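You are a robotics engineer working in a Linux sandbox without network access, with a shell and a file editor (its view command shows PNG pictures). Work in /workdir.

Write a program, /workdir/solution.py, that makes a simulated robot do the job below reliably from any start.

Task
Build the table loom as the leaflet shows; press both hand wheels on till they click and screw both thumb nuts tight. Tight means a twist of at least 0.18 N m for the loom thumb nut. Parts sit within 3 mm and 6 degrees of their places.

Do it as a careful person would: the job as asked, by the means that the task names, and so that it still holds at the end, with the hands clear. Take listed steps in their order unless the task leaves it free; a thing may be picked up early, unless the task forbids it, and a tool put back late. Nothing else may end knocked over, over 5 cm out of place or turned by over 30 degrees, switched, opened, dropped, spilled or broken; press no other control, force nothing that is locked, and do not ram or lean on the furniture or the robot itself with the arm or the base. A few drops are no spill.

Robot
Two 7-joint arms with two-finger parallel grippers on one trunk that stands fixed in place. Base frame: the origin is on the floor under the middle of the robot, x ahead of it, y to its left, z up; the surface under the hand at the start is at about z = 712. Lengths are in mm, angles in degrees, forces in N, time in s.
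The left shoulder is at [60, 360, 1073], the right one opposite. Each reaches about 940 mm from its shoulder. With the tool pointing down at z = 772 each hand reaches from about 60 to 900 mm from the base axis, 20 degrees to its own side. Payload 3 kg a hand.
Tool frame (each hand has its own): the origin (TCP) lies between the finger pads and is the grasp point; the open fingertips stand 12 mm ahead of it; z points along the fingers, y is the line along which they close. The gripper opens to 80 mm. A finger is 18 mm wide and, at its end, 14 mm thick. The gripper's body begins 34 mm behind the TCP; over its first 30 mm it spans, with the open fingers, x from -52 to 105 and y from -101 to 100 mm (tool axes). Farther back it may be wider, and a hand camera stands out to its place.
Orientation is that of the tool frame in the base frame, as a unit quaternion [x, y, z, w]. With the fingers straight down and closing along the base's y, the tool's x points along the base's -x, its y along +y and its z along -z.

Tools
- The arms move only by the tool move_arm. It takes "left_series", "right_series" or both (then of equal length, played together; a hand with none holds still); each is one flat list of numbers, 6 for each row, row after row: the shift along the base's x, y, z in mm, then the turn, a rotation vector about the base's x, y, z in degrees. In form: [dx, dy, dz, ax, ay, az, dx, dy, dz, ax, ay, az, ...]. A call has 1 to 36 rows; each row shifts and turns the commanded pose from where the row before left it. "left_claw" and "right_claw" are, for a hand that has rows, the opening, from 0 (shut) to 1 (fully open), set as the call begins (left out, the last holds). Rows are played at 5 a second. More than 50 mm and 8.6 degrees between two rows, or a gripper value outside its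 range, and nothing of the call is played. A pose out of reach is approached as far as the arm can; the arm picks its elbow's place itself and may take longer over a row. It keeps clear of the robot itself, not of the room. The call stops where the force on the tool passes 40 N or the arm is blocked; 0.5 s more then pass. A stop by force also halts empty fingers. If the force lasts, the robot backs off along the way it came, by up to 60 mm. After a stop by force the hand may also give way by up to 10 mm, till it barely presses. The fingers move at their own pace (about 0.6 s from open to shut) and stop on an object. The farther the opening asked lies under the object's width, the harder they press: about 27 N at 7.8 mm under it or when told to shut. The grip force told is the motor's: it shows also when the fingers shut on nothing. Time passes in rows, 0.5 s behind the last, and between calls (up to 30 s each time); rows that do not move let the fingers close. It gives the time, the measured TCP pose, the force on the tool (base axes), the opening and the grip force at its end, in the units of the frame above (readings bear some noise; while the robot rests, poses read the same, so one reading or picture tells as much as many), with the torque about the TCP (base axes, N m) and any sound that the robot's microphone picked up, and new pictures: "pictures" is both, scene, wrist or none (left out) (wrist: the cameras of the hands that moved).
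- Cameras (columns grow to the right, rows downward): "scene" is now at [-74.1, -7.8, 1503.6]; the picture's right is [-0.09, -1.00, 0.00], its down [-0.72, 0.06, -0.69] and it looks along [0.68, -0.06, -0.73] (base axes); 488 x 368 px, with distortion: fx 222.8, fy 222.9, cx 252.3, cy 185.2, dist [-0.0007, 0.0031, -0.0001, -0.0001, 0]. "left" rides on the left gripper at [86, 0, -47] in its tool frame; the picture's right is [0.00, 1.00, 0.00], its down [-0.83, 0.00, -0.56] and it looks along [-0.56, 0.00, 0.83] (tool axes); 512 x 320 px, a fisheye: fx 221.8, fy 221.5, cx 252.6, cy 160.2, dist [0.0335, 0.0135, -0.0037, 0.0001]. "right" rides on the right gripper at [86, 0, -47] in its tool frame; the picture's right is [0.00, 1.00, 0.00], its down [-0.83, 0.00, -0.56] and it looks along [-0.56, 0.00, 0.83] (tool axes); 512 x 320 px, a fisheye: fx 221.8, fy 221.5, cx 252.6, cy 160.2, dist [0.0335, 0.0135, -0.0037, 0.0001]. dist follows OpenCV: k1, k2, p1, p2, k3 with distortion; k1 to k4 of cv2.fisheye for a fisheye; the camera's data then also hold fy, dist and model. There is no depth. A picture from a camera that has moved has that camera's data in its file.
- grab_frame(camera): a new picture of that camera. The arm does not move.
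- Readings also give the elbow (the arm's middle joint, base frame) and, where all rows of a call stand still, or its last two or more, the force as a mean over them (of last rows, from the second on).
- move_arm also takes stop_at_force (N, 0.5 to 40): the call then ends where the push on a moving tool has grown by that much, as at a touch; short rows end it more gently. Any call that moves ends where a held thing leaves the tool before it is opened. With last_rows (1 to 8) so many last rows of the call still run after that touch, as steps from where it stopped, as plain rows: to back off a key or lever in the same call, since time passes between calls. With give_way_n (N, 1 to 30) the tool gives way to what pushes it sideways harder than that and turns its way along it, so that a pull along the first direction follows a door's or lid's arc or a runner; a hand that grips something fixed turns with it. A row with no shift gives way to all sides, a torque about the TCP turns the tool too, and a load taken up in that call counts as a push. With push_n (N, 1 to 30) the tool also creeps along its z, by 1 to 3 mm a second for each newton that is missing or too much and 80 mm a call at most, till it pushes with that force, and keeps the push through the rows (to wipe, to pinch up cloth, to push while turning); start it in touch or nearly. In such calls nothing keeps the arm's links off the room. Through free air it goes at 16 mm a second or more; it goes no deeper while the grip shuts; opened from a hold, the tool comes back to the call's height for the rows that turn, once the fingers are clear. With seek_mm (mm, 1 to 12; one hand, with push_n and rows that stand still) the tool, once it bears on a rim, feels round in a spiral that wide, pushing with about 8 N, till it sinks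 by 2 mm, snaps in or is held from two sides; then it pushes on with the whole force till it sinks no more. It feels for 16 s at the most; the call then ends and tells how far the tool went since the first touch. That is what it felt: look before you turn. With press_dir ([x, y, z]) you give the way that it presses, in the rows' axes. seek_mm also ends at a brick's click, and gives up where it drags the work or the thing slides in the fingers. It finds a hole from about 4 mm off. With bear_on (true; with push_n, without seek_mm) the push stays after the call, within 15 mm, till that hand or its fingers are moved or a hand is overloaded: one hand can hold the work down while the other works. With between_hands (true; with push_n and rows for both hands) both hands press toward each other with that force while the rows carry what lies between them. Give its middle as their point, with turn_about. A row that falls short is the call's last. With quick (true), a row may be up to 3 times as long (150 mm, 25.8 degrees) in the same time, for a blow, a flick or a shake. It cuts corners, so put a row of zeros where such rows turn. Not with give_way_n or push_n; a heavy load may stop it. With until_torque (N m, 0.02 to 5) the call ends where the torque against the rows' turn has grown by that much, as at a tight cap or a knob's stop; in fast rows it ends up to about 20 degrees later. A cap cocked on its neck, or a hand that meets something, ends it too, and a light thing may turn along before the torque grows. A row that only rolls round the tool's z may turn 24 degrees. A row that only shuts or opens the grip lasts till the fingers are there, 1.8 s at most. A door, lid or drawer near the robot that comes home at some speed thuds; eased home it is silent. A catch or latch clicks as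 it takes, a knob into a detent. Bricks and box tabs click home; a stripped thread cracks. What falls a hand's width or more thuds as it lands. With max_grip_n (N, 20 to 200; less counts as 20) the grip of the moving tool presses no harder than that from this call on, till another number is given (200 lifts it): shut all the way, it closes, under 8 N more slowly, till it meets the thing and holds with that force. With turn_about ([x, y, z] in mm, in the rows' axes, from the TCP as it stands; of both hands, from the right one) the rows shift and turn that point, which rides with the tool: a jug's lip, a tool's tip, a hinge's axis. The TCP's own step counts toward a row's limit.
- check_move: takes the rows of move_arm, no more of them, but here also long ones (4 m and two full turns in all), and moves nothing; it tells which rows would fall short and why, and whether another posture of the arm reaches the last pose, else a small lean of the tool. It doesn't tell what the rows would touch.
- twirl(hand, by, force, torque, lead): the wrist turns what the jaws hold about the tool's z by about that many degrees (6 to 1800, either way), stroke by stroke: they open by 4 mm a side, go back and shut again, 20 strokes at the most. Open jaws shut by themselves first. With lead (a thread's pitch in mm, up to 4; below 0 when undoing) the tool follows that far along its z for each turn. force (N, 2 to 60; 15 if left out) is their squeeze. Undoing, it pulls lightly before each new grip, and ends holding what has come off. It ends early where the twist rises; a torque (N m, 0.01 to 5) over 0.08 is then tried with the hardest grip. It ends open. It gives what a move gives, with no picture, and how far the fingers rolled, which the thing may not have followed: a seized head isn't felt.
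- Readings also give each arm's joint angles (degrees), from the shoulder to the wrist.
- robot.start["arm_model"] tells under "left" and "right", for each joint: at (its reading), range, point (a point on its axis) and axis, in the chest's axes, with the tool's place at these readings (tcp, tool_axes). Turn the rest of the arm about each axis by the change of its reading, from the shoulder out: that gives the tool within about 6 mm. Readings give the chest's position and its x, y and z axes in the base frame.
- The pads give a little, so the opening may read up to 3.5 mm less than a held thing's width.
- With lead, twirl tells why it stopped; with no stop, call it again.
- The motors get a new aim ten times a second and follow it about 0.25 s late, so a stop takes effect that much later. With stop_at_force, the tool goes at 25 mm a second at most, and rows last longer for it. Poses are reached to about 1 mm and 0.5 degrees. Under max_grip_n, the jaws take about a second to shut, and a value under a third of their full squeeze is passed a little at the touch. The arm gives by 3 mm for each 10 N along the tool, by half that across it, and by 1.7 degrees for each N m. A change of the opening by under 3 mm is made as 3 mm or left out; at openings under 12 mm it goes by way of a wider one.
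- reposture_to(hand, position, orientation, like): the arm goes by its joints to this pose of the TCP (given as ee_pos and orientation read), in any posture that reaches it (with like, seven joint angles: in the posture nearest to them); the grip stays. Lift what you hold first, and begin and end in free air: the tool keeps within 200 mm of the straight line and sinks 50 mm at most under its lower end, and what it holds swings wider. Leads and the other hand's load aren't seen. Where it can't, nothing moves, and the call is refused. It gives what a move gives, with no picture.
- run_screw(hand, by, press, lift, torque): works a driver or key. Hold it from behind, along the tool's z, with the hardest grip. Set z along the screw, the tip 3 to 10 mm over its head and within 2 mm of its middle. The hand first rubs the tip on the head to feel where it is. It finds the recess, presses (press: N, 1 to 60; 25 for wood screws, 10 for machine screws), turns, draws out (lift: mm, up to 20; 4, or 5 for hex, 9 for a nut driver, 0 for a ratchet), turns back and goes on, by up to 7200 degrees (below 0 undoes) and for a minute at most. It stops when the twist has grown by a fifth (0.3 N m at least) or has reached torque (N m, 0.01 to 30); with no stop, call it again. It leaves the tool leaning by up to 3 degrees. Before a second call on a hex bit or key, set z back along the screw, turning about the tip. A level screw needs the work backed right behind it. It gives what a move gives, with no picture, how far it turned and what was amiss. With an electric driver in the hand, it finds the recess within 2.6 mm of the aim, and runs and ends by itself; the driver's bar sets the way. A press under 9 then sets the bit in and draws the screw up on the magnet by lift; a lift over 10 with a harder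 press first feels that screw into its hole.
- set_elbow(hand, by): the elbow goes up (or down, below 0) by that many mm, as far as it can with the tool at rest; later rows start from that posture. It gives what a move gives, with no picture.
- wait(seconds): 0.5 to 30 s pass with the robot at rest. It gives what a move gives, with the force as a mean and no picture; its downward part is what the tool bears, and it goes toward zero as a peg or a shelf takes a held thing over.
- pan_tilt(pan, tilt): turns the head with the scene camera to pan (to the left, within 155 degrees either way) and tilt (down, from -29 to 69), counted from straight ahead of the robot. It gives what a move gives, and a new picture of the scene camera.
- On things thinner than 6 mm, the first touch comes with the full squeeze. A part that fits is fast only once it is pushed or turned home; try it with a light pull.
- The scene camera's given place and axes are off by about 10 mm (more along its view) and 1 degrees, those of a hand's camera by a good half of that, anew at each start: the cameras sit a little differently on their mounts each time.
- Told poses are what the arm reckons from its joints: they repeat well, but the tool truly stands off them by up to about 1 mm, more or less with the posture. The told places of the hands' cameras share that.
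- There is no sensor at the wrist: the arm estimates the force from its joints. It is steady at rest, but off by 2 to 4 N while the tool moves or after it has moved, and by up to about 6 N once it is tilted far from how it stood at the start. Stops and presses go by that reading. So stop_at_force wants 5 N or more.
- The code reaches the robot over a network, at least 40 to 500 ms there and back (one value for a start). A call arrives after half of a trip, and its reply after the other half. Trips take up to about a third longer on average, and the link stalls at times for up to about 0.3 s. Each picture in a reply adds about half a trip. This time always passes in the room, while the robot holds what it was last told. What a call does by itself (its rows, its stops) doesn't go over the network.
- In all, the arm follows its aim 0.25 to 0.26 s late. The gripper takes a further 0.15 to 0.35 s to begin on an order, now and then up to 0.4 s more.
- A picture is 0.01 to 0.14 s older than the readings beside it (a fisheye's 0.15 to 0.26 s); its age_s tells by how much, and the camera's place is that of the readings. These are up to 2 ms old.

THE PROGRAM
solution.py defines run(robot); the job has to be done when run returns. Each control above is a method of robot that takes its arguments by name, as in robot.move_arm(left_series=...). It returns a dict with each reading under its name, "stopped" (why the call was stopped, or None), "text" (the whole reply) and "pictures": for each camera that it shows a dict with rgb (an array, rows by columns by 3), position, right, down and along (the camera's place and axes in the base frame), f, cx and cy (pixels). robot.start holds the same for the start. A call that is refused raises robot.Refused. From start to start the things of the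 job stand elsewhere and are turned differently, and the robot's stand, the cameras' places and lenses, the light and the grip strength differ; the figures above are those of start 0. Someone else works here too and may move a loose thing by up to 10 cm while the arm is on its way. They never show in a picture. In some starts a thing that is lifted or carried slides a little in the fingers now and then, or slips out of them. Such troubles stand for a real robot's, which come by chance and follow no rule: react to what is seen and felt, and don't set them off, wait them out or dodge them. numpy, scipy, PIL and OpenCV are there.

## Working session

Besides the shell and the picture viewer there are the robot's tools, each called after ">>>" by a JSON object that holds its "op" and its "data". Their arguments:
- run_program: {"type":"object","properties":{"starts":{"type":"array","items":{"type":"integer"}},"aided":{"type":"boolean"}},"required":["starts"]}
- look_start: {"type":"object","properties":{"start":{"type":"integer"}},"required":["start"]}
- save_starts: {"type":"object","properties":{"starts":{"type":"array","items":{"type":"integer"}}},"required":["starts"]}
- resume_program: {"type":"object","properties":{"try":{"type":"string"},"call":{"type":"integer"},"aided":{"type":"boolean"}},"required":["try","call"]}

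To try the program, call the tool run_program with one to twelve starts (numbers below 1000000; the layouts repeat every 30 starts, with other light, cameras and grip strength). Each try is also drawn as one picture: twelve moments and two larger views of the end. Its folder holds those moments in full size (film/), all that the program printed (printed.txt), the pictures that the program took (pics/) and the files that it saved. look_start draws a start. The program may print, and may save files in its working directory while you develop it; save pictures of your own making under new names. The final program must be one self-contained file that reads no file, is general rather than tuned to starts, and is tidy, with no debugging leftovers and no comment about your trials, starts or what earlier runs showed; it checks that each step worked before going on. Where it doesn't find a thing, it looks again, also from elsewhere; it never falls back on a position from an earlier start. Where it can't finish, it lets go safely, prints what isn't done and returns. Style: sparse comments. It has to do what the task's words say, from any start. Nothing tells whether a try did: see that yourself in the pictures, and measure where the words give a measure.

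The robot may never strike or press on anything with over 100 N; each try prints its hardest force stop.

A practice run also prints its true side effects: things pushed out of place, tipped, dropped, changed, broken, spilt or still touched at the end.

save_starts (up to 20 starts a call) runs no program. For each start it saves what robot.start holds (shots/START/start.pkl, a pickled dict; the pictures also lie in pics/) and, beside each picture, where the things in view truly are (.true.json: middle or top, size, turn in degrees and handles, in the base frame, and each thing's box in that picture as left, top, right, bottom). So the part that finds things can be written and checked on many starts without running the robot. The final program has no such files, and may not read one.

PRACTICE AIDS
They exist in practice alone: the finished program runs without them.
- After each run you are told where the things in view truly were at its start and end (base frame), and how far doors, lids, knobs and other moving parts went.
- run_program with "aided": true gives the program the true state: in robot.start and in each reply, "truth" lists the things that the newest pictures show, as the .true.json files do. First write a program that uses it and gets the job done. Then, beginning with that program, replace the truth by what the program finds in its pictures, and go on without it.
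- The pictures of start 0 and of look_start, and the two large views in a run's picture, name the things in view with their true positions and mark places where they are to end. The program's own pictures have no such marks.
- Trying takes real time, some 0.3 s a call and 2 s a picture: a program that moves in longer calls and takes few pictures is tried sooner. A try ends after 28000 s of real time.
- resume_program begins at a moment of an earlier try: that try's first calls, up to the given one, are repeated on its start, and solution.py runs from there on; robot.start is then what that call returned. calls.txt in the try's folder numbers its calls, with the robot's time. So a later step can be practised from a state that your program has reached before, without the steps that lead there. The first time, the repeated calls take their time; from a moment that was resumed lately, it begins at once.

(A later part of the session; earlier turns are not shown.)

```bash
cd /workdir && cat src/b_parts.py src/g_plan.py
```

```text
# ---------------------------------------------------------------- the kit
# The kit's frame lies in the middle of the loom base's top, x along the beams, away from their stubs.

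MAT_Z, TABLE_Z = -14.0, -20.0
MAT_X, MAT_Y = (-205.0, 105.0), (-380.0, 380.0)


def tooth(x0, x1, z0, z1, lead0=2.0, lead1=2.0):
    outline = [(x0, z0), (x1, z0), (x0, z1 - 1.5 * lead0), (x0 + lead0, z1), (x1, z1 - 1.5 * lead1), (x1 - lead1, z1)]
    return np.array([(x, y, z) for x, z in outline for y in (-6, 6)], float)


def flat(outline, z):
    return np.array([(x, y, h) for x, y in outline for h in np.atleast_1d(z)], float)


def oblong(x, y, z):
    return box(x, y, (z,))[[0, 1, 3, 2]]


def boat(quarter):
    half = quarter + [(-x, y) for x, y in quarter[::-1] if x]
    return half + [(x, -y) for x, y in half[::-1] if y]


HEDDLE = Shape([box(66.2, 3, (0, 79)), box(52.4, 4.9, (0, 10.5)), box(52.4, 4.9, (68.7, 79))])
SHAPES = {
    "side": Shape([box(80, 6, (-10, 0)), box(122, 6, (0, 20)), tooth(-12.6, 12.6, 20, 102),
                   lathe(2, (102, 3), (121, 3), (123, 1.5), n=12)]
                  + mirrored([box((19.4, 34), 6, (20, 50)), tooth(19.4, 34, 50, 102, 2, 0), tooth(34, 55.6, 20, 50, 0, 2),
                              box((55.6, 68.4), 6, (20, 36)), tooth(68.4, 93.6, 20, 50),
                              box((93.6, 106.4), 6, (20, 24)), tooth(106.4, 122, 20, 50, 2, 0)], 0)),
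    "beam": Shape([lathe(0, (-43.2, 12.8), (42.2, 12.8)), lathe(0, (-52, 12), (52, 12)),
                   lathe(0, (-72.5, 6), (68, 6)), lathe(0, (-84.5, 2.5), (-82.5, 4.5), (-72, 4.5))]),
    "rod": Shape([lathe(0, (-52, 8), (52, 8)), lathe(0, (-66.3, 6), (66.3, 6))]),
    "blue heddle": HEDDLE,
    "yellow heddle": HEDDLE,
    "key": Shape([box(12.6, 6.6, (-0.6, 13)), box(5.9, 4.9, (-13, -0.6))] + mirrored([box(12.6, (6.6, 9), (-5.4, 13))], 1), 1.3),
    "wheel": Shape([lathe(0, (-7.6, 19.9), (7.6, 19.9), n=32)], 1.5, [(lathe(0, (7.8, 4.7), n=16), X)]),
    "bar": Shape([box(74, 26, 5)], marks=[(oblong(39, 12, 5), Z)]
                 + [(lathe(2, (5, 3.7), at=(x, 0, 0), n=16), Z) for x in (-60, 60)]),
    "nut": Shape([lathe(2, (-2.5, 12.4), (6.5, 12.4), n=48), lathe(2, (-6.5, 6.5), (-2.5, 6.5))], 1.5,
                 [(lathe(2, (6.5 * s, 3.2), n=16), s * Z) for s in (-1, 1)]),
    "shuttle": Shape([flat(boat([(37.5, 0), (30.6, 6.6), (18, 10.4)]), (-8.2, 7.5))], 1.5,
                     [(flat(boat([(17, 2.2), (0, 4.8)]), 8.2), Z)]),
}
SHAPES["shuttle"].boxes = Boxes.around([box(x, y, 8) for x, y in ((21, 10.4), (30, 7.5), (36, 3))])


def posts(places, x, y, height):
    return [box(x, y, (MAT_Z + 0.6, MAT_Z + height)) + (a, b, 0) for a, b in places]


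def nest_posts(xs, ys, apart, x, y, height):
    return posts([(a, b + s * apart) for a in xs for b in ys for s in (-1, 1)], x, y, height)


BASE = Shape([box(75, 125, (MAT_Z + 0.6, 0))], 3.0, [(oblong((x - 6.4, x + 6.4), 80.4, 0), Z) for x in (-60, 60)])
MAT = Shape([box(MAT_X, MAT_Y, (TABLE_Z, MAT_Z))], 6.0)
TABLE = Shape([box((-228, 600), 1000, (TABLE_Z - 40, TABLE_Z))], 500)
HOLDERS = [Shape(pieces, 2.5) for pieces in (
    nest_posts((-165, -105), (165, 225), 11.4, 5, 4.6, 13),
    nest_posts((-105, 5), (285, 345), 10.1, 12, 3.5, 9),
    nest_posts((-10, 60), (170, 225), 9.1, 8, 3.5, 12),
    nest_posts((-40, 80), (-175, -235), 10.1, 4, 3.5, 20),
    nest_posts((-40, 80), (-295, -345), 10.1, 4, 3.5, 14),
    posts([(x, y) for x in (-148, -122) for y in (-175, -235)], 3.4, 12, 8)
    + nest_posts((-135,), (-175, -235), 17.4, 9, 2.8, 5),
    mirrored(mirrored(posts([(80, 121.7)], 3.5, 11.7, 5) + posts([(68.2, 130)], 8.3, 3.5, 5), 0), 1),
)]

FINGER = Shape([box(9, (0, 14), (-6, 12)),
                np.vstack([box(9, (4, 14), (-6,)), box(10.5, (15, 26), (-24,))]), box(10.5, (0, 26), (-40, -24))], 9)

NESTS = ([("side", shift(-50, y, -4)) for y in (345, 285)]
         + [("beam", shift(20, y, -1)) for y in (-175, -235)]
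         + [("wheel", shift(-135, y, 6)) for y in (-174.5, -234.5)]
         + [("rod", shift(20, y, -6)) for y in (-295, -345)]
         + [("yellow heddle", shift(25, 170, MAT_Z)), ("blue heddle", shift(25, 225, MAT_Z)),
            ("bar", shift(-172, 30, -1) @ turn(Z, 90))])

# ---------------------------------------------------------------- planning

class Seat:
    """A part's place in the kit's frame; `entry` leads from there to where the part is still free."""

    def __init__(self, kind, pose, entry, turns=(np.eye(4), turn(Z, 180))):
        self.kind, self.pose, self.entry, self.turns = kind, pose, entry, turns
        self.part, self.done, self.fast, self.clicks, self.turned = None, False, False, 0, 0

    def __str__(self):
        x, y = self.pose[:2, 3].tolist()
        words = ["near" * (-70 < x < 0), "far" * (x > 0), "left" * (y > 20), "right" * (y < -20), self.kind]
        return " ".join(filter(None, words))


WHEEL_HOME, NUT_START, NUT_HOME = -81.5, 124.5, 118.5


def leaflet():
    across = turn(Z, 90)
    return ([Seat("side", shift(x, 0, 0) @ across, 17 * Z) for x in (-60, 60)]
            + [Seat("beam", shift(0, y, 30), 36 * Z, [np.eye(4)]) for y in (100, -100)]
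            + [Seat("key", shift(x, y, 51) @ across, 19 * Z) for y in (100, -100) for x in (60, -60)]
            + [Seat("wheel", shift(-83, y, 30), -17 * X, [turn(X, a) for a in range(-30, 31, 15)]) for y in (100, -100)]
            + [Seat("rod", shift(0, y, 42), 22 * Z) for y in (62, -62)]
            + [Seat("blue heddle", shift(0, 16, 20), 88 * Z), Seat("yellow heddle", shift(0, -16, 20), 88 * Z),
               Seat("bar", shift(0, 0, 107), 27 * Z)]
            + [Seat("nut", shift(x, 0, NUT_START), 11 * Z, [turn(Z, a) for a in range(0, 360, 90)]) for x in (60, -60)]
            + [Seat("shuttle", shift(0, 0, 115), 12 * Z)])


def grasps(*families):
    """Tool poses in a part's frame, the widths gripped and their costs."""
    rows = [(frame @ tool((0, 0, 0), yaw, lean) @ shift(x, 0, -back), width,
             cost + (back - backs[0]) ** 2 / 40 + abs(x) / 5)
            for frame, width, leans, backs, asides, cost in families
            for yaw, lean, back, x in itertools.product((0, 180), leans, backs, asides)]
    return [np.array(column) for column in zip(*rows)]


SLIGHT, ROUND, FINE = range(-30, 31, 10), range(-180, 180, 15), range(-178, 180, 4)
SELDOM = 3.0
GRASPS = {
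    "side": grasps((shift(0, 0, 92), 12, SLIGHT, [0, 3], [0], 0),
                   (shift(0, 0, 78) @ turn(Z, 90), 68, range(-65, 66, 5), [8, 12, 16], [0], SELDOM)),
    "beam": grasps(*[(shift(x, 0, 0), 25, SLIGHT, [3, 6], [0], abs(x) / 20) for x in (0, -25, 25)]),
    "rod": grasps(*[(shift(x, 0, 0) @ turn(X, roll), 15.5, SLIGHT, [6, 7.5, 9], [0], abs(roll) / 15 + abs(x) / 20)
                    for roll in (0, -5, 5, -9, 9) for x in (0, -25, 25)]),
    "blue heddle": grasps((shift(0, 0, 76), 9.4, SLIGHT[1:-1], [0], [0], 0)),
    "key": grasps((shift(0, 0, 5), 18.4, ROUND, [2, 5, 8], [0], 0),
                  (shift(0, 0, 6) @ turn(Z, 90), 26, ROUND, [2, 5, 8, 11], [0], 0.3),
                  (turn(X, 90), 26, ROUND, [3, 6, 9], [0], 0.8),
                  (shift(0, 0, 5), 18.4, FINE, [6, 9], [-4, 0, 4], SELDOM),
                  (shift(0, 0, 5) @ turn(Z, 90), 26, FINE, [6, 9], [-4, 0, 4], SELDOM)),
    "wheel": grasps((np.eye(4), 39, ROUND, [2, 5, 8], [0], 0), (np.eye(4), 39, FINE, [8], [-4, 4], SELDOM)),
    "bar": grasps(*[(shift(x, 0, 0), 52, SLIGHT, [3, 6, 9], [0], abs(x) / 15) for x in (0, -25, 25)]),
    "nut": grasps(*[(shift(0, 0, 2) @ turn(Z, yaw), 24, leans, backs, asides, 0) for yaw in range(0, 180, 20)
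                    for leans, backs, asides in ((ROUND, [5, 8, 11], [0]),
                                                 ([-150, *ROUND[10:15], 150], [8, 11], [-4, 4]))]),
    "shuttle": grasps(*[(shift(x, 0, 0), 22, ROUND[8:17], [6, 9, 12], [0], abs(x) / 12) for x in (0, -12, 12)],
                      (turn(X, 90), 16.5, ROUND, [4, 8], [0], 0.5), (turn(X, 180), 22, SLIGHT, [6, 9], [0], 0)),
}
GRASPS["yellow heddle"] = GRASPS["blue heddle"]
# By how much the closing fingers may roll and turn a thing on the ground.
SKEWS = {"key": ([0, -10, 10], [0, -12, 12, -18, 18, -24, 24]), "nut": ([0, -8, 8, -15, 15], [0]),
         "shuttle": ([0, -10, 10, -20, 20], [0, -20, 20, -38, 38, -50, 50]),
         "beam": ([0, -12, 12], [0, -20, 20]), "rod": ([0], [0, -20, 20]), "bar": ([0, -10, 10], [0])}

HAND = Boxes.around(mirrored([box(9, (0, 14), (-6, 12)), box(10, (1, 20), (-15, -6)), box(10.5, (1, 26), (-35, -15))], 1)
                    + [box(22, 103, (-48, -33)), box(28, 103, (-60, -48)), box(34, 104, (-110, -60)),
                       box((-54, -28), 17, (-80, -43)), box((70, 107), 17, (-80, -41)), box((30, 102), 17, (-125, -65)),
                       box(52, 52, (-260, -110)), box(95, 95, (-400, -230))])
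JAWS = np.array([Y] * 3 + [-Y] * 3 + [0 * Y] * 8) / 2


def clearance(boxes, poses, obstacles, openings=None, rise=0.0):
    """For each pose how far the boxes keep from the obstacles."""
    poses, gaps = np.array(poses), [np.zeros(0)]
    centres = boxes.centre + np.zeros((len(poses), 1, 1))
    if openings is not None:
        centres = centres + JAWS * np.reshape(openings, (-1, 1, 1))
    for k in range(0, len(poses), 60):
        R, p = poses[k:k + 60, :3, :3], poses[k:k + 60, None, :3, 3]
        group = Boxes((centres[k:k + 60] @ R.transpose(0, 2, 1) + p).reshape(-1, 3),
                      (R[:, None] @ boxes.axes).reshape(-1, 3, 3), np.tile(boxes.half, (len(R), 1)))
        gaps.append(group.gaps(obstacles, 16.0, rise).reshape(len(R), -1).min(1))
    return np.concatenate(gaps)


def leaning(poses):
    return np.degrees(np.arccos(np.clip(-poses[..., 2, 2], -1, 1)))


def squared(reach, hold):
    """The tool's pose in a thing's frame once the pads have turned and pushed the thing onto the hold's closing line."""
    T = shift(hold[:3, 3]) @ swing(reach[:3, 1], hold[:3, 1]) @ shift(-hold[:3, 3]) @ reach
    return T @ shift(0, (hold - T)[:3, 3] @ hold[:3, 1], 0)


def ways_up(thing):
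    """The thing's own directions that may point up at a stopover, the best first."""
    lying = max(np.vstack([np.eye(3), -np.eye(3)]), key=lambda up: up @ thing.pose[2, :3])
    return [Z] + ([] if lying[2] > 0 else [X, Y] if lying[2] < 0 else [lying])


class Move:
    """One pick and place: `reach` and `hold` are tool poses in the thing's frame before and after the fingers shut."""

    def __init__(self, cost, arm, reach, hold, width, opening, goal, seat):
        self.cost, self.arm, self.reach, self.hold = cost, arm, reach, hold
        self.width, self.opening, self.goal, self.seat = width, opening, goal, seat


class Scene:
    """What is known to stand where, and what the arms can do among it."""

    def __init__(self, kit, arms):
        self.kit, self.arms, self.seats = kit, arms, leaflet()
        self.mat, self.base = Thing("mat", kit, MAT), Thing("base", kit, BASE)
        self.holders = [Thing("holder", kit, shape) for shape in HOLDERS]
        self.parts = [Thing(kind, kit @ pose) for kind, pose in NESTS]
        self.room = [Thing("table", kit, TABLE)]
        self.failures, self.lost = [], []

    def move_kit(self, move):
        self.kit = move @ self.kit
        for thing in [self.mat, self.base] + self.standing():
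            thing.pose = move @ thing.pose

    def standing(self, but=None):
        held = [arm.load for arm in self.arms]
        return self.holders + [t for t in self.parts if t is not but and t not in held]

    def screens(self, but=None):
        return [self.base] + self.standing(but) + self.room[1:]

    def obstacles(self, but=None, until=None):
        """Boxes around everything, with the loom built up to a seat if one is given."""
        coming = self.seats[:self.seats.index(until)] if until else []
        ghosts = [Thing(s.kind, self.kit @ s.pose) for s in coming if not s.part and s.kind != until.kind]
        return Boxes.join([t.boxes for t in [self.mat, self.room[0]] + self.screens(but) + ghosts])

    def strain(self, poses, openings, obstacles, least=0.5, shut=None):
        """For each arm and tool pose how awkward it is to come down to; infinite where it can't be had."""
        openings = np.broadcast_to(openings, len(poses))
        cost = np.full((len(self.arms), len(poses)), np.inf)
        i = np.nonzero((leaning(poses) < 66) & (openings < 80.1))[0]
        gap = clearance(HAND, poses[i], obstacles, openings[i], RISE)
        i, gap = i[gap > least], gap[gap > least]
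        if shut is not None:
            gap = np.minimum(gap, clearance(HAND, poses[i], obstacles, shut[i]) + 1)
            i, gap = i[gap > least], gap[gap > least]
        for k, arm in enumerate(self.arms if len(i) else []):
            q, margin = arm.chain.solve(poses[i])
            ease = (leaning(poses[i]) / 45) ** 2 + 3 / (gap + 1 - min(least, 0.5)) + 5 / (np.abs(margin) + 1) + np.maximum(-q[:, 5], 0) / 15
            for pose in [pose for who, pose in self.failures if who is arm]:
                apart = ((poses[i] - pose) ** 2 * (1, 1, 1, 1e-4)).sum((1, 2))
                ease += 3 * np.exp(-apart / 0.3)
            cost[k, i] = np.where(margin > 1.5, ease, np.inf)
        return cost

    def pickups(self, thing, until=None):
        """For each arm and grasp the least cost of taking the thing, with the reach and the opening for that."""
        holds, widths, costs = GRASPS[thing.kind]
        obstacles, plain = self.obstacles(thing, until), shift(-thing.middle) @ thing.pose @ holds
        across = unit(np.cross(plain[:, :3, 1], Z))
        cost = np.full((len(self.arms), len(holds)), np.inf)
        reach, opening = np.zeros(cost.shape + (4, 4)), np.zeros(cost.shape)
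        if clearance(thing.shape.boxes, [shift(0, 0, 25) @ thing.pose], obstacles, None, RISE)[0] < -4:
            return cost, reach, opening
        rolls, skews = SKEWS.get(thing.kind, ([0], [0]))
        turned = [shift(thing.middle + Z) @ turn(Z, skew / 2) @ shift(-thing.middle) @ thing.pose for skew in skews]
        room = clearance(thing.shape.boxes, turned, obstacles)
        least = 0.5 - 0.7 * min(thing.setbacks, 3)
        for roll, skew, play in itertools.product(rolls, np.compress(room > min(room[0], 0) - 3.5, skews), (16, 7)):
            poses = plain.copy()
            poses[:, :3] = Rotation.from_rotvec(np.radians(roll) * across).as_matrix() @ plain[:, :3]
            poses = shift(thing.middle) @ turn(Z, skew) @ poses
            slant = np.radians(np.hypot(roll, skew))
            breadth = (widths + 18 * np.sin(slant)) / np.cos(slant) + play
            extra = costs + abs(skew) / 18 + abs(roll) / 10 + (16 - play) / 12
            i = np.nonzero(extra + (leaning(poses) / 45) ** 2 < np.minimum(cost.min() + 2.2, cost.min(0) - 0.3))[0]
            total = np.full(cost.shape, np.inf)
            total[:, i] = self.strain(poses[i], breadth[i], obstacles, least, widths[i]) + extra[i]
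            k, g = np.nonzero(total < cost)
            cost[k, g], reach[k, g], opening[k, g] = total[k, g], inv(thing.pose) @ poses[g], breadth[g]
        return cost, reach, opening

    def free_places(self, thing):
        """Roomy places on the mat that the loom won't crowd, the handiest first."""
        places = lattice(np.arange(-170, 41, 15), np.arange(-325, 326, 15), MAT_Z).reshape(-1, 3)
        places = places[(places[:, 0] < -140) | (np.abs(places[:, 1]) > 220)]
        posts = Boxes.around([box(1, 1, (0, 40)) + p for p in places]).at(self.kit)
        room = posts.gaps(Boxes.join([t.boxes for t in self.screens(thing)]), 42.0)
        merit, chosen = room - np.abs(apply(self.kit, places)[:, 1] + 100) / 30 - places[:, 0] / 30, []
        for i in np.argsort(-merit):
            if all(norm(places[i] - p) > 120 for p in chosen):
                chosen.append(places[i])
        return chosen[:4]

    def stopovers(self, thing, place, up):
        """Poses in the kit's frame that set the thing down at a free place."""
        poses = [turn(Z, yaw) @ upright(up) for yaw in range(0, 360, 30)]
        poses = np.array([shift(place - Z * apply(T, thing.shape.corners)[:, 2].min()) @ T for T in poses])
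        gaps = clearance(thing.shape.boxes, self.kit @ poses, Boxes.join([t.boxes for t in self.screens(thing)]))
        return poses[gaps > 8]

    def plan(self, thing, seats, aside=False):
        """The first move on the thing's cheapest way to one of the seats; with `aside`, on a way with a stopover."""
        holds, widths, costs = GRASPS[thing.kind]
        cost, reach, opening = self.pickups(thing)
        used = np.isfinite(cost).any(0) | (costs < SELDOM)
        holds, widths, costs = holds[used], widths[used], costs[used]
        cost, reach, opening = cost[:, used], reach[:, used], opening[:, used]
        obstacles, moves = self.obstacles(thing, seats[0]), []

        def offer(goal, seat, rest):
            k, g = np.unravel_index((cost + rest).argmin(), cost.shape)
            if np.isfinite(cost[k, g] + rest[k, g]) and not (aside and seat):
                moves.append(Move(cost[k, g] + rest[k, g], self.arms[k], reach[k, g], holds[g], widths[g], opening[k, g],
                                  goal, seat))
            return rest

        onward = np.min([offer(s.pose @ T, s, self.strain(self.kit @ s.pose @ T @ holds, widths + RELEASE, obstacles))
                         for s in seats for T in s.turns], 0)
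        detour = 1.5 + 2 * min(thing.handled, 2)
        for place, (level, up) in itertools.product(self.free_places(thing), enumerate(ways_up(thing))):
            if all(m.cost > cost.min() + (detour + 3.5) * (1 + level) for m in moves) and np.isfinite(cost.min()):
                for goal in self.stopovers(thing, place, up):
                    there = self.strain(self.kit @ goal @ holds, widths + 14, obstacles)
                    rest = min((there + costs + onward).min(), 15 + 8 * level)
                    onward = np.minimum(onward, offer(goal, None, there + detour + rest))
        return min(moves, key=lambda m: m.cost, default=None)

    def resting_place(self, arm):
        """Where, in the kit's frame, an arm can put its load down as it holds it now."""
        thing, places = arm.load, [(99, inv(self.kit) @ arm.load.origin)]
        for place in self.free_places(thing) if thing.kind in LOOSE else []:
            for level, up in enumerate(ways_up(thing)):
                goals = self.stopovers(thing, place, up)
                cost = self.strain(self.kit @ goals @ arm.hold, arm.width + 14, self.obstacles())[self.arms.index(arm)]
                places += zip(cost + 2 * level + len(places) / 20, goals)
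        return min(places, key=lambda p: p[0])[1]

    def viewpoints(self, thing, taken, distances):
        """Arms and tool poses for a look at the thing from a new side, the best first."""
        choices = list(itertools.product(range(-180, 180, 30), (8, 30, 50), distances))
        poses = np.array([facing(thing.middle, *c) for c in choices])
        cost = self.strain(poses, 80.0, self.obstacles(), 12)
        probes = thing.middle + np.vstack([np.eye(3), -np.eye(3)[:2]]) * min(thing.shape.radius * 0.6, 12)
        screens = [t for t in self.screens(thing) if norm(t.middle - thing.middle) < t.shape.radius + 150]
        for j in np.nonzero(np.isfinite(cost).any(0))[0]:
            eye = apply(poses[j], EYE)
            hidden = np.any([t.hides(eye, probes, 0) for t in screens] + [np.zeros(5, bool)], 0).mean()
            new = min([angle(eye - thing.middle, view.eye - thing.middle) for view in taken] + [55])
            cost[:, j] += 5 * hidden - new / 16 + choices[j][2] / 70
            cost[:, j] += [norm(step(arm.aim, poses[j]) * (1, 1, 1, 3, 3, 3)) / 700 for arm in self.arms]
        order = np.dstack(np.unravel_index(np.argsort(cost, None), cost.shape))[0]
        return [(self.arms[k], poses[j]) for k, j in order if np.isfinite(cost[k, j])]

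    def press_postures(self, wheel):
        """Ways for one hand to hold the far side by its post while the other's fingertips touch the wheel."""
        obstacles = self.obstacles(self.seats[1].part)
        holds = np.array([self.kit @ tool((60, 0, 93), yaw, lean) for yaw in (90, -90) for lean in range(-30, 31, 10)])
        face, presses = apply(inv(self.kit), wheel.middle) - 8 * X, []
        for roll, lean, yaw in itertools.product(range(-45, 46, 15), (15, 30, 45), range(-180, 180, 15)):
            T = turn(X, roll) @ turn(Y, -lean) @ tool((0, 0, 0), yaw)
            tips = apply(T, box(9, 14, (12,)))
            weight = np.exp(2 * (tips[:, 0] - tips[:, 0].max()))
            presses.append(self.kit @ shift(face - (tips[:, 0].max(), *(weight @ tips / weight.sum())[1:])) @ T)
        presses = np.array(presses)
        hold_cost = self.strain(holds, 30.0, obstacles)
        press_cost = self.strain(shift(-6 * self.kit[:3, 0]) @ presses, 0.0, obstacles, 4.5) - (leaning(presses) / 55) ** 2
        ways = []
        for h, p in ((0, 1), (1, 0)):
            i, j = np.nonzero(np.isfinite(hold_cost[h]))[0], np.nonzero(np.isfinite(press_cost[p]))[0]
            if len(i) and len(j):
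                a, b = self.arms[h].chain.balls(holds[i]), self.arms[p].chain.balls(presses[j])
                for m, own in zip(i, a):
                    apart = (norm(own[:, None, :3] - b[:, None, :, :3]) - own[:, None, 3] - b[:, None, :, 3]).min((1, 2))
                    cost = hold_cost[h, m] + press_cost[p, j] + np.maximum(70 - apart, 0) ** 2 / 800
                    ways += [(cost[n], self.arms[h], holds[m], self.arms[p], presses[j[n]]) for n in np.argsort(cost)[:2]]
        return [way[1:] for way in sorted(ways, key=lambda w: w[0])]


RELEASE, RISE = 7.0, 160.0
LOOSE = ("key", "nut", "shuttle")
HEDDLES = ("blue heddle", "yellow heddle")
TALL = ("side",) + HEDDLES
```

```bash
cd /workdir && W=180 ./L 032_start150 500 675 "kit \|home_in\|identify\|straighten\|851\.\|852\.\|discover" | head -120
```

```text
500 gauge wheel v500 marks 2.45 2.44 2.45 [0 0 -0.6 0 -0.2 0]   TRUE err[-1.3 0.4 2.5] yaw 2.7/52 tilt 90.4/179
502 gauge wheel v502 marks 2.36 2.37 2.38 [0 0.1 0.2 0 0.1 0]   TRUE err[-1.4 0.7 2.1] yaw 157.2/52 tilt 89.8/179
503 . r [541.5 182.1 737.6] F [2.4 0.5 3.8] w 38.6 touch
504 . r [542.0 182.4 737.6] F [1.7 0 2.9] w 38.6 touch
504 lower -> True miss[0.6 0.1 3.1 -0.2 -0.2 -0.1]
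506 ===== left wheel
506 carry wheel[-170.0 290.0 -6.4] (left wheel)
506 plan -> r c15.5 w39 o55 pick(l24 y-29 m20) put(l65 y0 m6) hold[-8.9 0 -0.4] ('stage', [-170.0, 290.0, 6.0], 0)
506 grasp wheel[-170.0 290.0 -6.4] move
510 track wheel (v510) mark 1.99 [1.0 -0.1 0.1 0.1 0.4 0.1] TRUE err[1.0 -1.1 -0.6] yaw 163.2/51 tilt 90.4/180
512 . r [547.4 180.2 735.0] F [2.2 1.7 1.8] w 54.5 
514 . r [546.7 180.8 760.2] F [0.7 0.7 -2.0] w 38.6 
514 set_down right [-170.0 290.0 5.8]
514 put right [-170.0 290.0 5.8] [0 0 25.0] exact=False
516 . r [537.0 180.8 790.7] F [0.9 0.6 1.0] w 0 the held thing left the tool
516 !! TROUBLE lost the wheel
516 ===== left wheel
516 search wheel wheel[-174.3 290.8 50.1]
532 carry wheel[-167.3 288.3 -2.9] (left wheel)
532 inspect wheel[-167.3 288.3 -2.9]
535 track wheel (v535) mark 2.11 [0 0.5 -0.4 0.2 1.2 0] TRUE err[-0.9 0.4 2.5] yaw 54.3/66 tilt 89.1/180
537 track wheel (v535,v537) mark 2.08 [-0.2 1.0 -0.6 -0.1 1.5 0.7] TRUE err[-1.0 0.4 2.4] yaw 57.8/66 tilt 89.4/180
537 inspect -> wheel[-167.5 289.3 -3.6] up[-1.0 0 0]TRUE err[-1.0 0.4 2.4] yaw 57.8/66 tilt 89.4/180
537 plan -> l c26.9 w39 o55 pick(l1 y3 m43) put(l0 y-29 m43) hold[-8.0 0 0] ('stage', [-170.0, 290.0, -6.0], 90)
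537 grasp wheel[-167.5 289.3 -3.6] move
540 track wheel (v540) mark 2.06 [0.1 -0.1 0 0 0.1 0.1] TRUE err[-1.0 0.8 1.7] yaw 61.6/66 tilt 89.5/180
542 . l [546.5 179.2 736.3] F [0 -1.0 -0.8] w 54.7 
544 . l [546.3 180.0 761.7] F [2.2 -1.1 -1.8] w 37.5 
544 set_down left [-170.0 290.0 -6.4]
544 put left [-170.0 290.0 -6.4] [0 0 25.0] exact=False
547 gauge wheel v547 marks 1.72 1.76 1.78 [-0.4 -0.7 -0.1 0.1 0.6 0]   TRUE err[-0.7 -0.3 1.6] yaw 155.1/32 tilt 90.7/179
549 gauge wheel v549 marks 1.75 1.78 1.79 [0.3 -0.1 0.1 0 0.4 0]   TRUE err[-1.2 -0.6 1.4] yaw 142.1/32 tilt 90.8/180
551 . l [547.1 180.6 736.0] F [0.7 -2.0 0.3] w 37.3 touch
552 . l [547.0 180.6 735.9] F [1.3 -2.0 0.7] w 37.0 touch
552 lower -> True miss[0.6 -0.1 2.7 -0.2 0 0.1]
554 ===== left wheel
554 carry wheel[-170.0 290.0 -6.4] (left wheel)
554 plan -> r c15.5 w39 o55 pick(l24 y-29 m19) put(l65 y0 m6) hold[-8.9 0 -0.4] ('stage', [-170.0, 290.0, 6.0], 0)
554 grasp wheel[-170.0 290.0 -6.4] move
555 wound right False [29.0, 21.0, -61.0, 118.0, 23.0, 54.0, -44.0] [-28.0, 11.0, 0, 118.0, 0, 51.0, -28.0]
558 track wheel (v558) mark 1.96 [2.5 -0.6 0.2 0 0.2 0.3] TRUE err[0.8 -0.5 -0.7] yaw 176.4/33 tilt 90.3/180
560 . r [547.0 178.7 734.6] F [-0.6 2.4 0.7] w 55.0 
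562 . r [547.4 179.1 759.6] F [0.1 0.8 -1.3] w 38.2 
562 set_down right [-170.0 290.0 5.8]
562 put right [-170.0 290.0 5.8] [0 0 25.0] exact=False
563 . r [547.3 179.1 789.3] F [0.9 2.8 0.8] w 0 the held thing left the tool
563 !! TROUBLE lost the wheel
563 ===== left wheel
563 search wheel wheel[-167.8 288.8 48.9]
570 . r [653.9 -110.1 850.9] F [2.0 0.1 2.5] w 69.9 
579 carry wheel[-168.1 288.0 -3.2] (left wheel)
579 inspect wheel[-168.1 288.0 -3.2]
582 track wheel (v582) mark 2.12 [0.1 0.3 -0.3 2.0 0 0.1] TRUE err[-0.9 -0.2 2.0] yaw 40.7/36 tilt 88.9/180
584 track wheel (v582,v584) mark 2.06 [-0.5 0.7 0 1.6 0.4 0.2] TRUE err[-0.9 -0.6 2.6] yaw 36.4/36 tilt 89.4/180
584 inspect -> wheel[-168.7 288.7 -3.2] up[-1.0 0 0]TRUE err[-0.9 -0.6 2.6] yaw 36.4/36 tilt 89.4/180
584 plan -> l c26.9 w39 o55 pick(l0 y4 m43) put(l0 y-29 m43) hold[-8.0 0 0] ('stage', [-170.0, 290.0, -6.0], 90)
584 grasp wheel[-168.7 288.7 -3.2] move
584 wound right False [86.0, 61.0, -42.0, 92.0, 34.0, 30.0, 36.0] [63.0, 49.0, -15.0, 93.0, -14.0, 26.0, 65.0]
588 track wheel (v588) mark 2.04 [0.2 -0.2 0 0 0 0.2] TRUE err[-1.3 -0.9 2.0] yaw 39.0/36 tilt 89.4/180
590 . l [545.8 177.8 737.3] F [0.9 -1.5 0] w 55.2 
592 . l [545.5 177.9 762.6] F [-0.1 -1.4 0.3] w 38.0 
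592 set_down left [-170.0 290.0 -6.4]
592 put left [-170.0 290.0 -6.4] [0 0 25.0] exact=False
595 gauge wheel v595 marks 1.75 1.73 1.76 [-0.6 -0.8 0.3 0.2 -0.1 0]   TRUE err[-0.7 -0.1 1.3] yaw 107.3/1 tilt 89.8/179
597 gauge wheel v597 marks 1.78 1.79 1.80 [0 0.7 0 -0.1 0.3 0]   TRUE err[-0.9 -0.2 1.6] yaw 116.6/0 tilt 90.4/179
599 gauge wheel v599 marks 1.75 1.72 1.75 [-0.3 -0.9 -0.2 0.1 -0.7 0]   TRUE err[-0.9 -0.9 2.2] yaw 132.0/1 tilt 89.6/179
601 . l [546.4 181.2 737.3] F [1.2 -0.8 0.7] w 38.0 touch
602 . l [546.3 181.2 737.3] F [1.2 -0.9 0.7] w 38.0 touch
602 lower -> True miss[-0.2 0.2 3.4 -0.2 0 -0.1]
604 ===== left wheel
604 carry wheel[-170.0 290.0 -6.4] (left wheel)
604 plan -> r c15.5 w39 o55 pick(l24 y-29 m19) put(l65 y0 m6) hold[-8.9 0 -0.4] ('stage', [-170.0, 290.0, 6.0], 0)
604 grasp wheel[-170.0 290.0 -6.4] move
605 wound right False [32.0, 23.0, -64.0, 118.0, 25.0, 55.0, -46.0] [-28.0, 11.0, 0, 119.0, 0, 51.0, -28.0]
608 track wheel (v608) mark 2.01 [2.7 0 0.2 0 0.3 0.1] TRUE err[1.1 -1.0 -0.7] yaw 2.9/0 tilt 90.3/180
610 . r [548.0 180.3 734.4] F [2.4 0.7 1.6] w 55.0 
612 . r [548.1 180.6 760.5] F [-0.9 2.4 -0.5] w 38.4 
612 set_down right [-170.0 290.0 5.8]
612 put right [-170.0 290.0 5.8] [0 0 25.0] exact=False
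616 gauge wheel v616 marks 1.49 1.46 1.49 [-0.1 0.3 -1.5 0 0.5 0]   TRUE err[-0.8 0.4 1.7] yaw 0.2/92 tilt 0.3/89
618 gauge wheel v618 marks 1.34 1.29 1.35 [0.1 0.1 0.4 0 0.2 0]   TRUE err[-0.5 0.4 1.4] yaw 0.2/92 tilt 0.5/89
620 . r [536.5 180.7 738.4] F [3.6 0.1 4.4] w 38.4 touch
621 . r [536.4 180.7 738.4] F [3.1 -0.4 4.5] w 38.4 touch
621 lower -> True miss[-0.1 0.3 1.2 0 -0.1 -0.2]
623 ===== left wheel
623 carry wheel[-170.0 290.0 5.8] (left wheel)
623 plan -> r c3.2 w39 o55 pick(l14 y179 m30) put(l21 y177 m37) hold[-2.1 0 7.7] left wheel
623 grasp wheel[-170.0 290.0 5.8] move
627 track wheel (v627) mark 1.47 [-0.9 1.6 0 0 -0.2 0.1] TRUE err[-1.9 0.1 0.8] yaw 0.1/90 tilt 0.1/90
629 . r [541.6 181.8 746.4] F [0.6 0 3.2] w 55.2 
631 . r [541.6 181.7 771.0] F [1.2 -1.3 2.2] w 38.4 
631 put right [-83.0 100.0 30.0] [-17.0 0 0]
635 gauge wheel v635 marks 1.17 1.00 1.18 [-0.2 -0.3 0 0 -0.2 0.1]   TRUE err[-2.5 0.1 1.0] yaw 0.2/90 tilt 15.2/90
637 gauge wheel v637 marks 0.96 0.86 0.97 [0 0.1 0 0 0.1 -0.1]   TRUE err[-1.9 0.1 1.0] yaw 179.6/89 tilt 15.2/90
638 . r [624.9 -11.8 770.9] F [-0.6 1.5 0.7] w 38.4 touch
638 lower -> False miss[-4.8 0.4 0.2 0.1 0.1 -0.2] !!
639 . r [613.3 -12.7 770.8] F [2.2 1.7 2.7] w 38.4 
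640 gauge wheel v640 marks 0.99 0.87 1.01 [0.1 0 0.2 0 -0.1 0]   TRUE err[-2.2 0.7 1.0] yaw 179.6/89 tilt 15.2/90
642 . r [625.3 -10.3 771.0] F [2.1 1.5 0.8] w 38.4 touch
642 lower -> False miss[-5.6 0.6 0.1 0.1 0.1 0.2] !!
643 . r [614.6 -10.7 771.4] F [2.5 1.3 1.7] w 38.4 
644 gauge wheel v644 marks 0.95 0.86 0.97 [-0.2 0.1 -0.2 0 -0.3 0]   TRUE err[-2.2 0.5 0.7] yaw 179.7/89 tilt 15.1/90
646 . r [624.8 -10.4 768.8] F [-0.8 0.6 3.1] w 38.4 touch
646 lower -> False miss[-6.0 0.5 0 0.1 0 0.4] !!
647 . r [613.6 -11.1 768.9] F [2.7 -0.6 3.1] w 38.4 
649 gauge wheel v649 marks 0.95 0.90 0.98 [0.2 0 0.1 0 0.7 0]   TRUE err[-2.7 0 1.2] yaw 179.5/91 tilt 15.0/90
651 . r [625.2 -9.8 772.1] F [-0.3 1.4 -0.4] w 38.4 touch
651 lower -> False miss[-5.7 1.1 -0.2 0.1 -0.2 0.1] !!
652 . r [614.6 -10.6 772.8] F [1.9 1.3 0.3] w 38.4 
654 gauge wheel v654 marks 0.95 0.82 0.97 [-0.1 -0.1 -0.1 0 -0.5 0]   TRUE err[-2.3 0.9 0.7] yaw 179.8/89 tilt 15.1/90
656 . r [624.8 -12.0 771.3] F [-0.5 -0.4 0.4] w 38.4 touch
657 gauge wheel v657 marks 1.08 0.93 1.09 [0.6 0.2 0.3 0 0.3 0]   TRUE err[-2.3 0.2 0.5] yaw 179.3/89 tilt 14.9/90
658 . r [625.1 -11.7 771.5] F [-1.4 0.8 0.6] w 38.4 touch
658 lower -> False miss[-5.2 0.7 0.4 0 0 0] !!
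659 . r [614.6 -12.5 771.3] F [1.6 1.2 1.2] w 38.4 
661 gauge wheel v661 marks 0.94 0.81 0.95 [-0.7 -0.2 -0.4 0 0.2 0]   TRUE err[-2.2 -0.3 1.3] yaw 179.3/89 tilt 15.0/90
663 . r [625.4 -8.7 770.3] F [1.0 1.2 0.6] w 38.4 touch
663 lower -> False miss[-5.9 0.5 -0.3 0.1 0.3 -0.2] !!
664 . r [614.6 -8.9 770.3] F [3.7 4.0 2.0] w 38.4 
664 !! TROUBLE the wheel does not go in
```

```bash
cd /workdir && cat dev/t33.py && K=wheel python3 dev/t33.py 032_start150:378,380,584,608,627,637
```

```text
exec(open('/workdir/dev/ld.py').read())
ims=[]
for x in sys.argv[1:]:
    d,ns=x.split(':'); R=Run(d)
    for n in map(int,ns.split(',')):
        im=np.ascontiguousarray(draw(R.view(n),[],sc=1)[::-1,::-1]); cv2.putText(im,d[-3:]+':'+str(n),(5,20),0,.6,(255,255,0),2); ims.append(im)
        print(n,[(t['name'].split()[-1],(np.array(t['centre'])-truekit(R.start)[:3,3]).astype(int).tolist(),t['tilt']) for t in R.S[n]['truth'] if os.environ.get('K','key') in t['name']])
save('tmp/a.png',tile(ims,3))
378 [('wheel', [-158, -186, 1], 154)]
380 [('wheel', [-158, -186, 1], 154)]
584 [('wheel', [-168, 289, -5], 180), ('wheel', [-135, -234, 6], 90)]
608 [('wheel', [-168, 291, -5], 180), ('wheel', [-135, -234, 6], 90)]
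627 [('wheel', [-170, 292, 6], 90), ('wheel', [-135, -234, 6], 90)]
637 [('wheel', [-99, 100, 30], 90), ('wheel', [-135, -234, 6], 90)]
```

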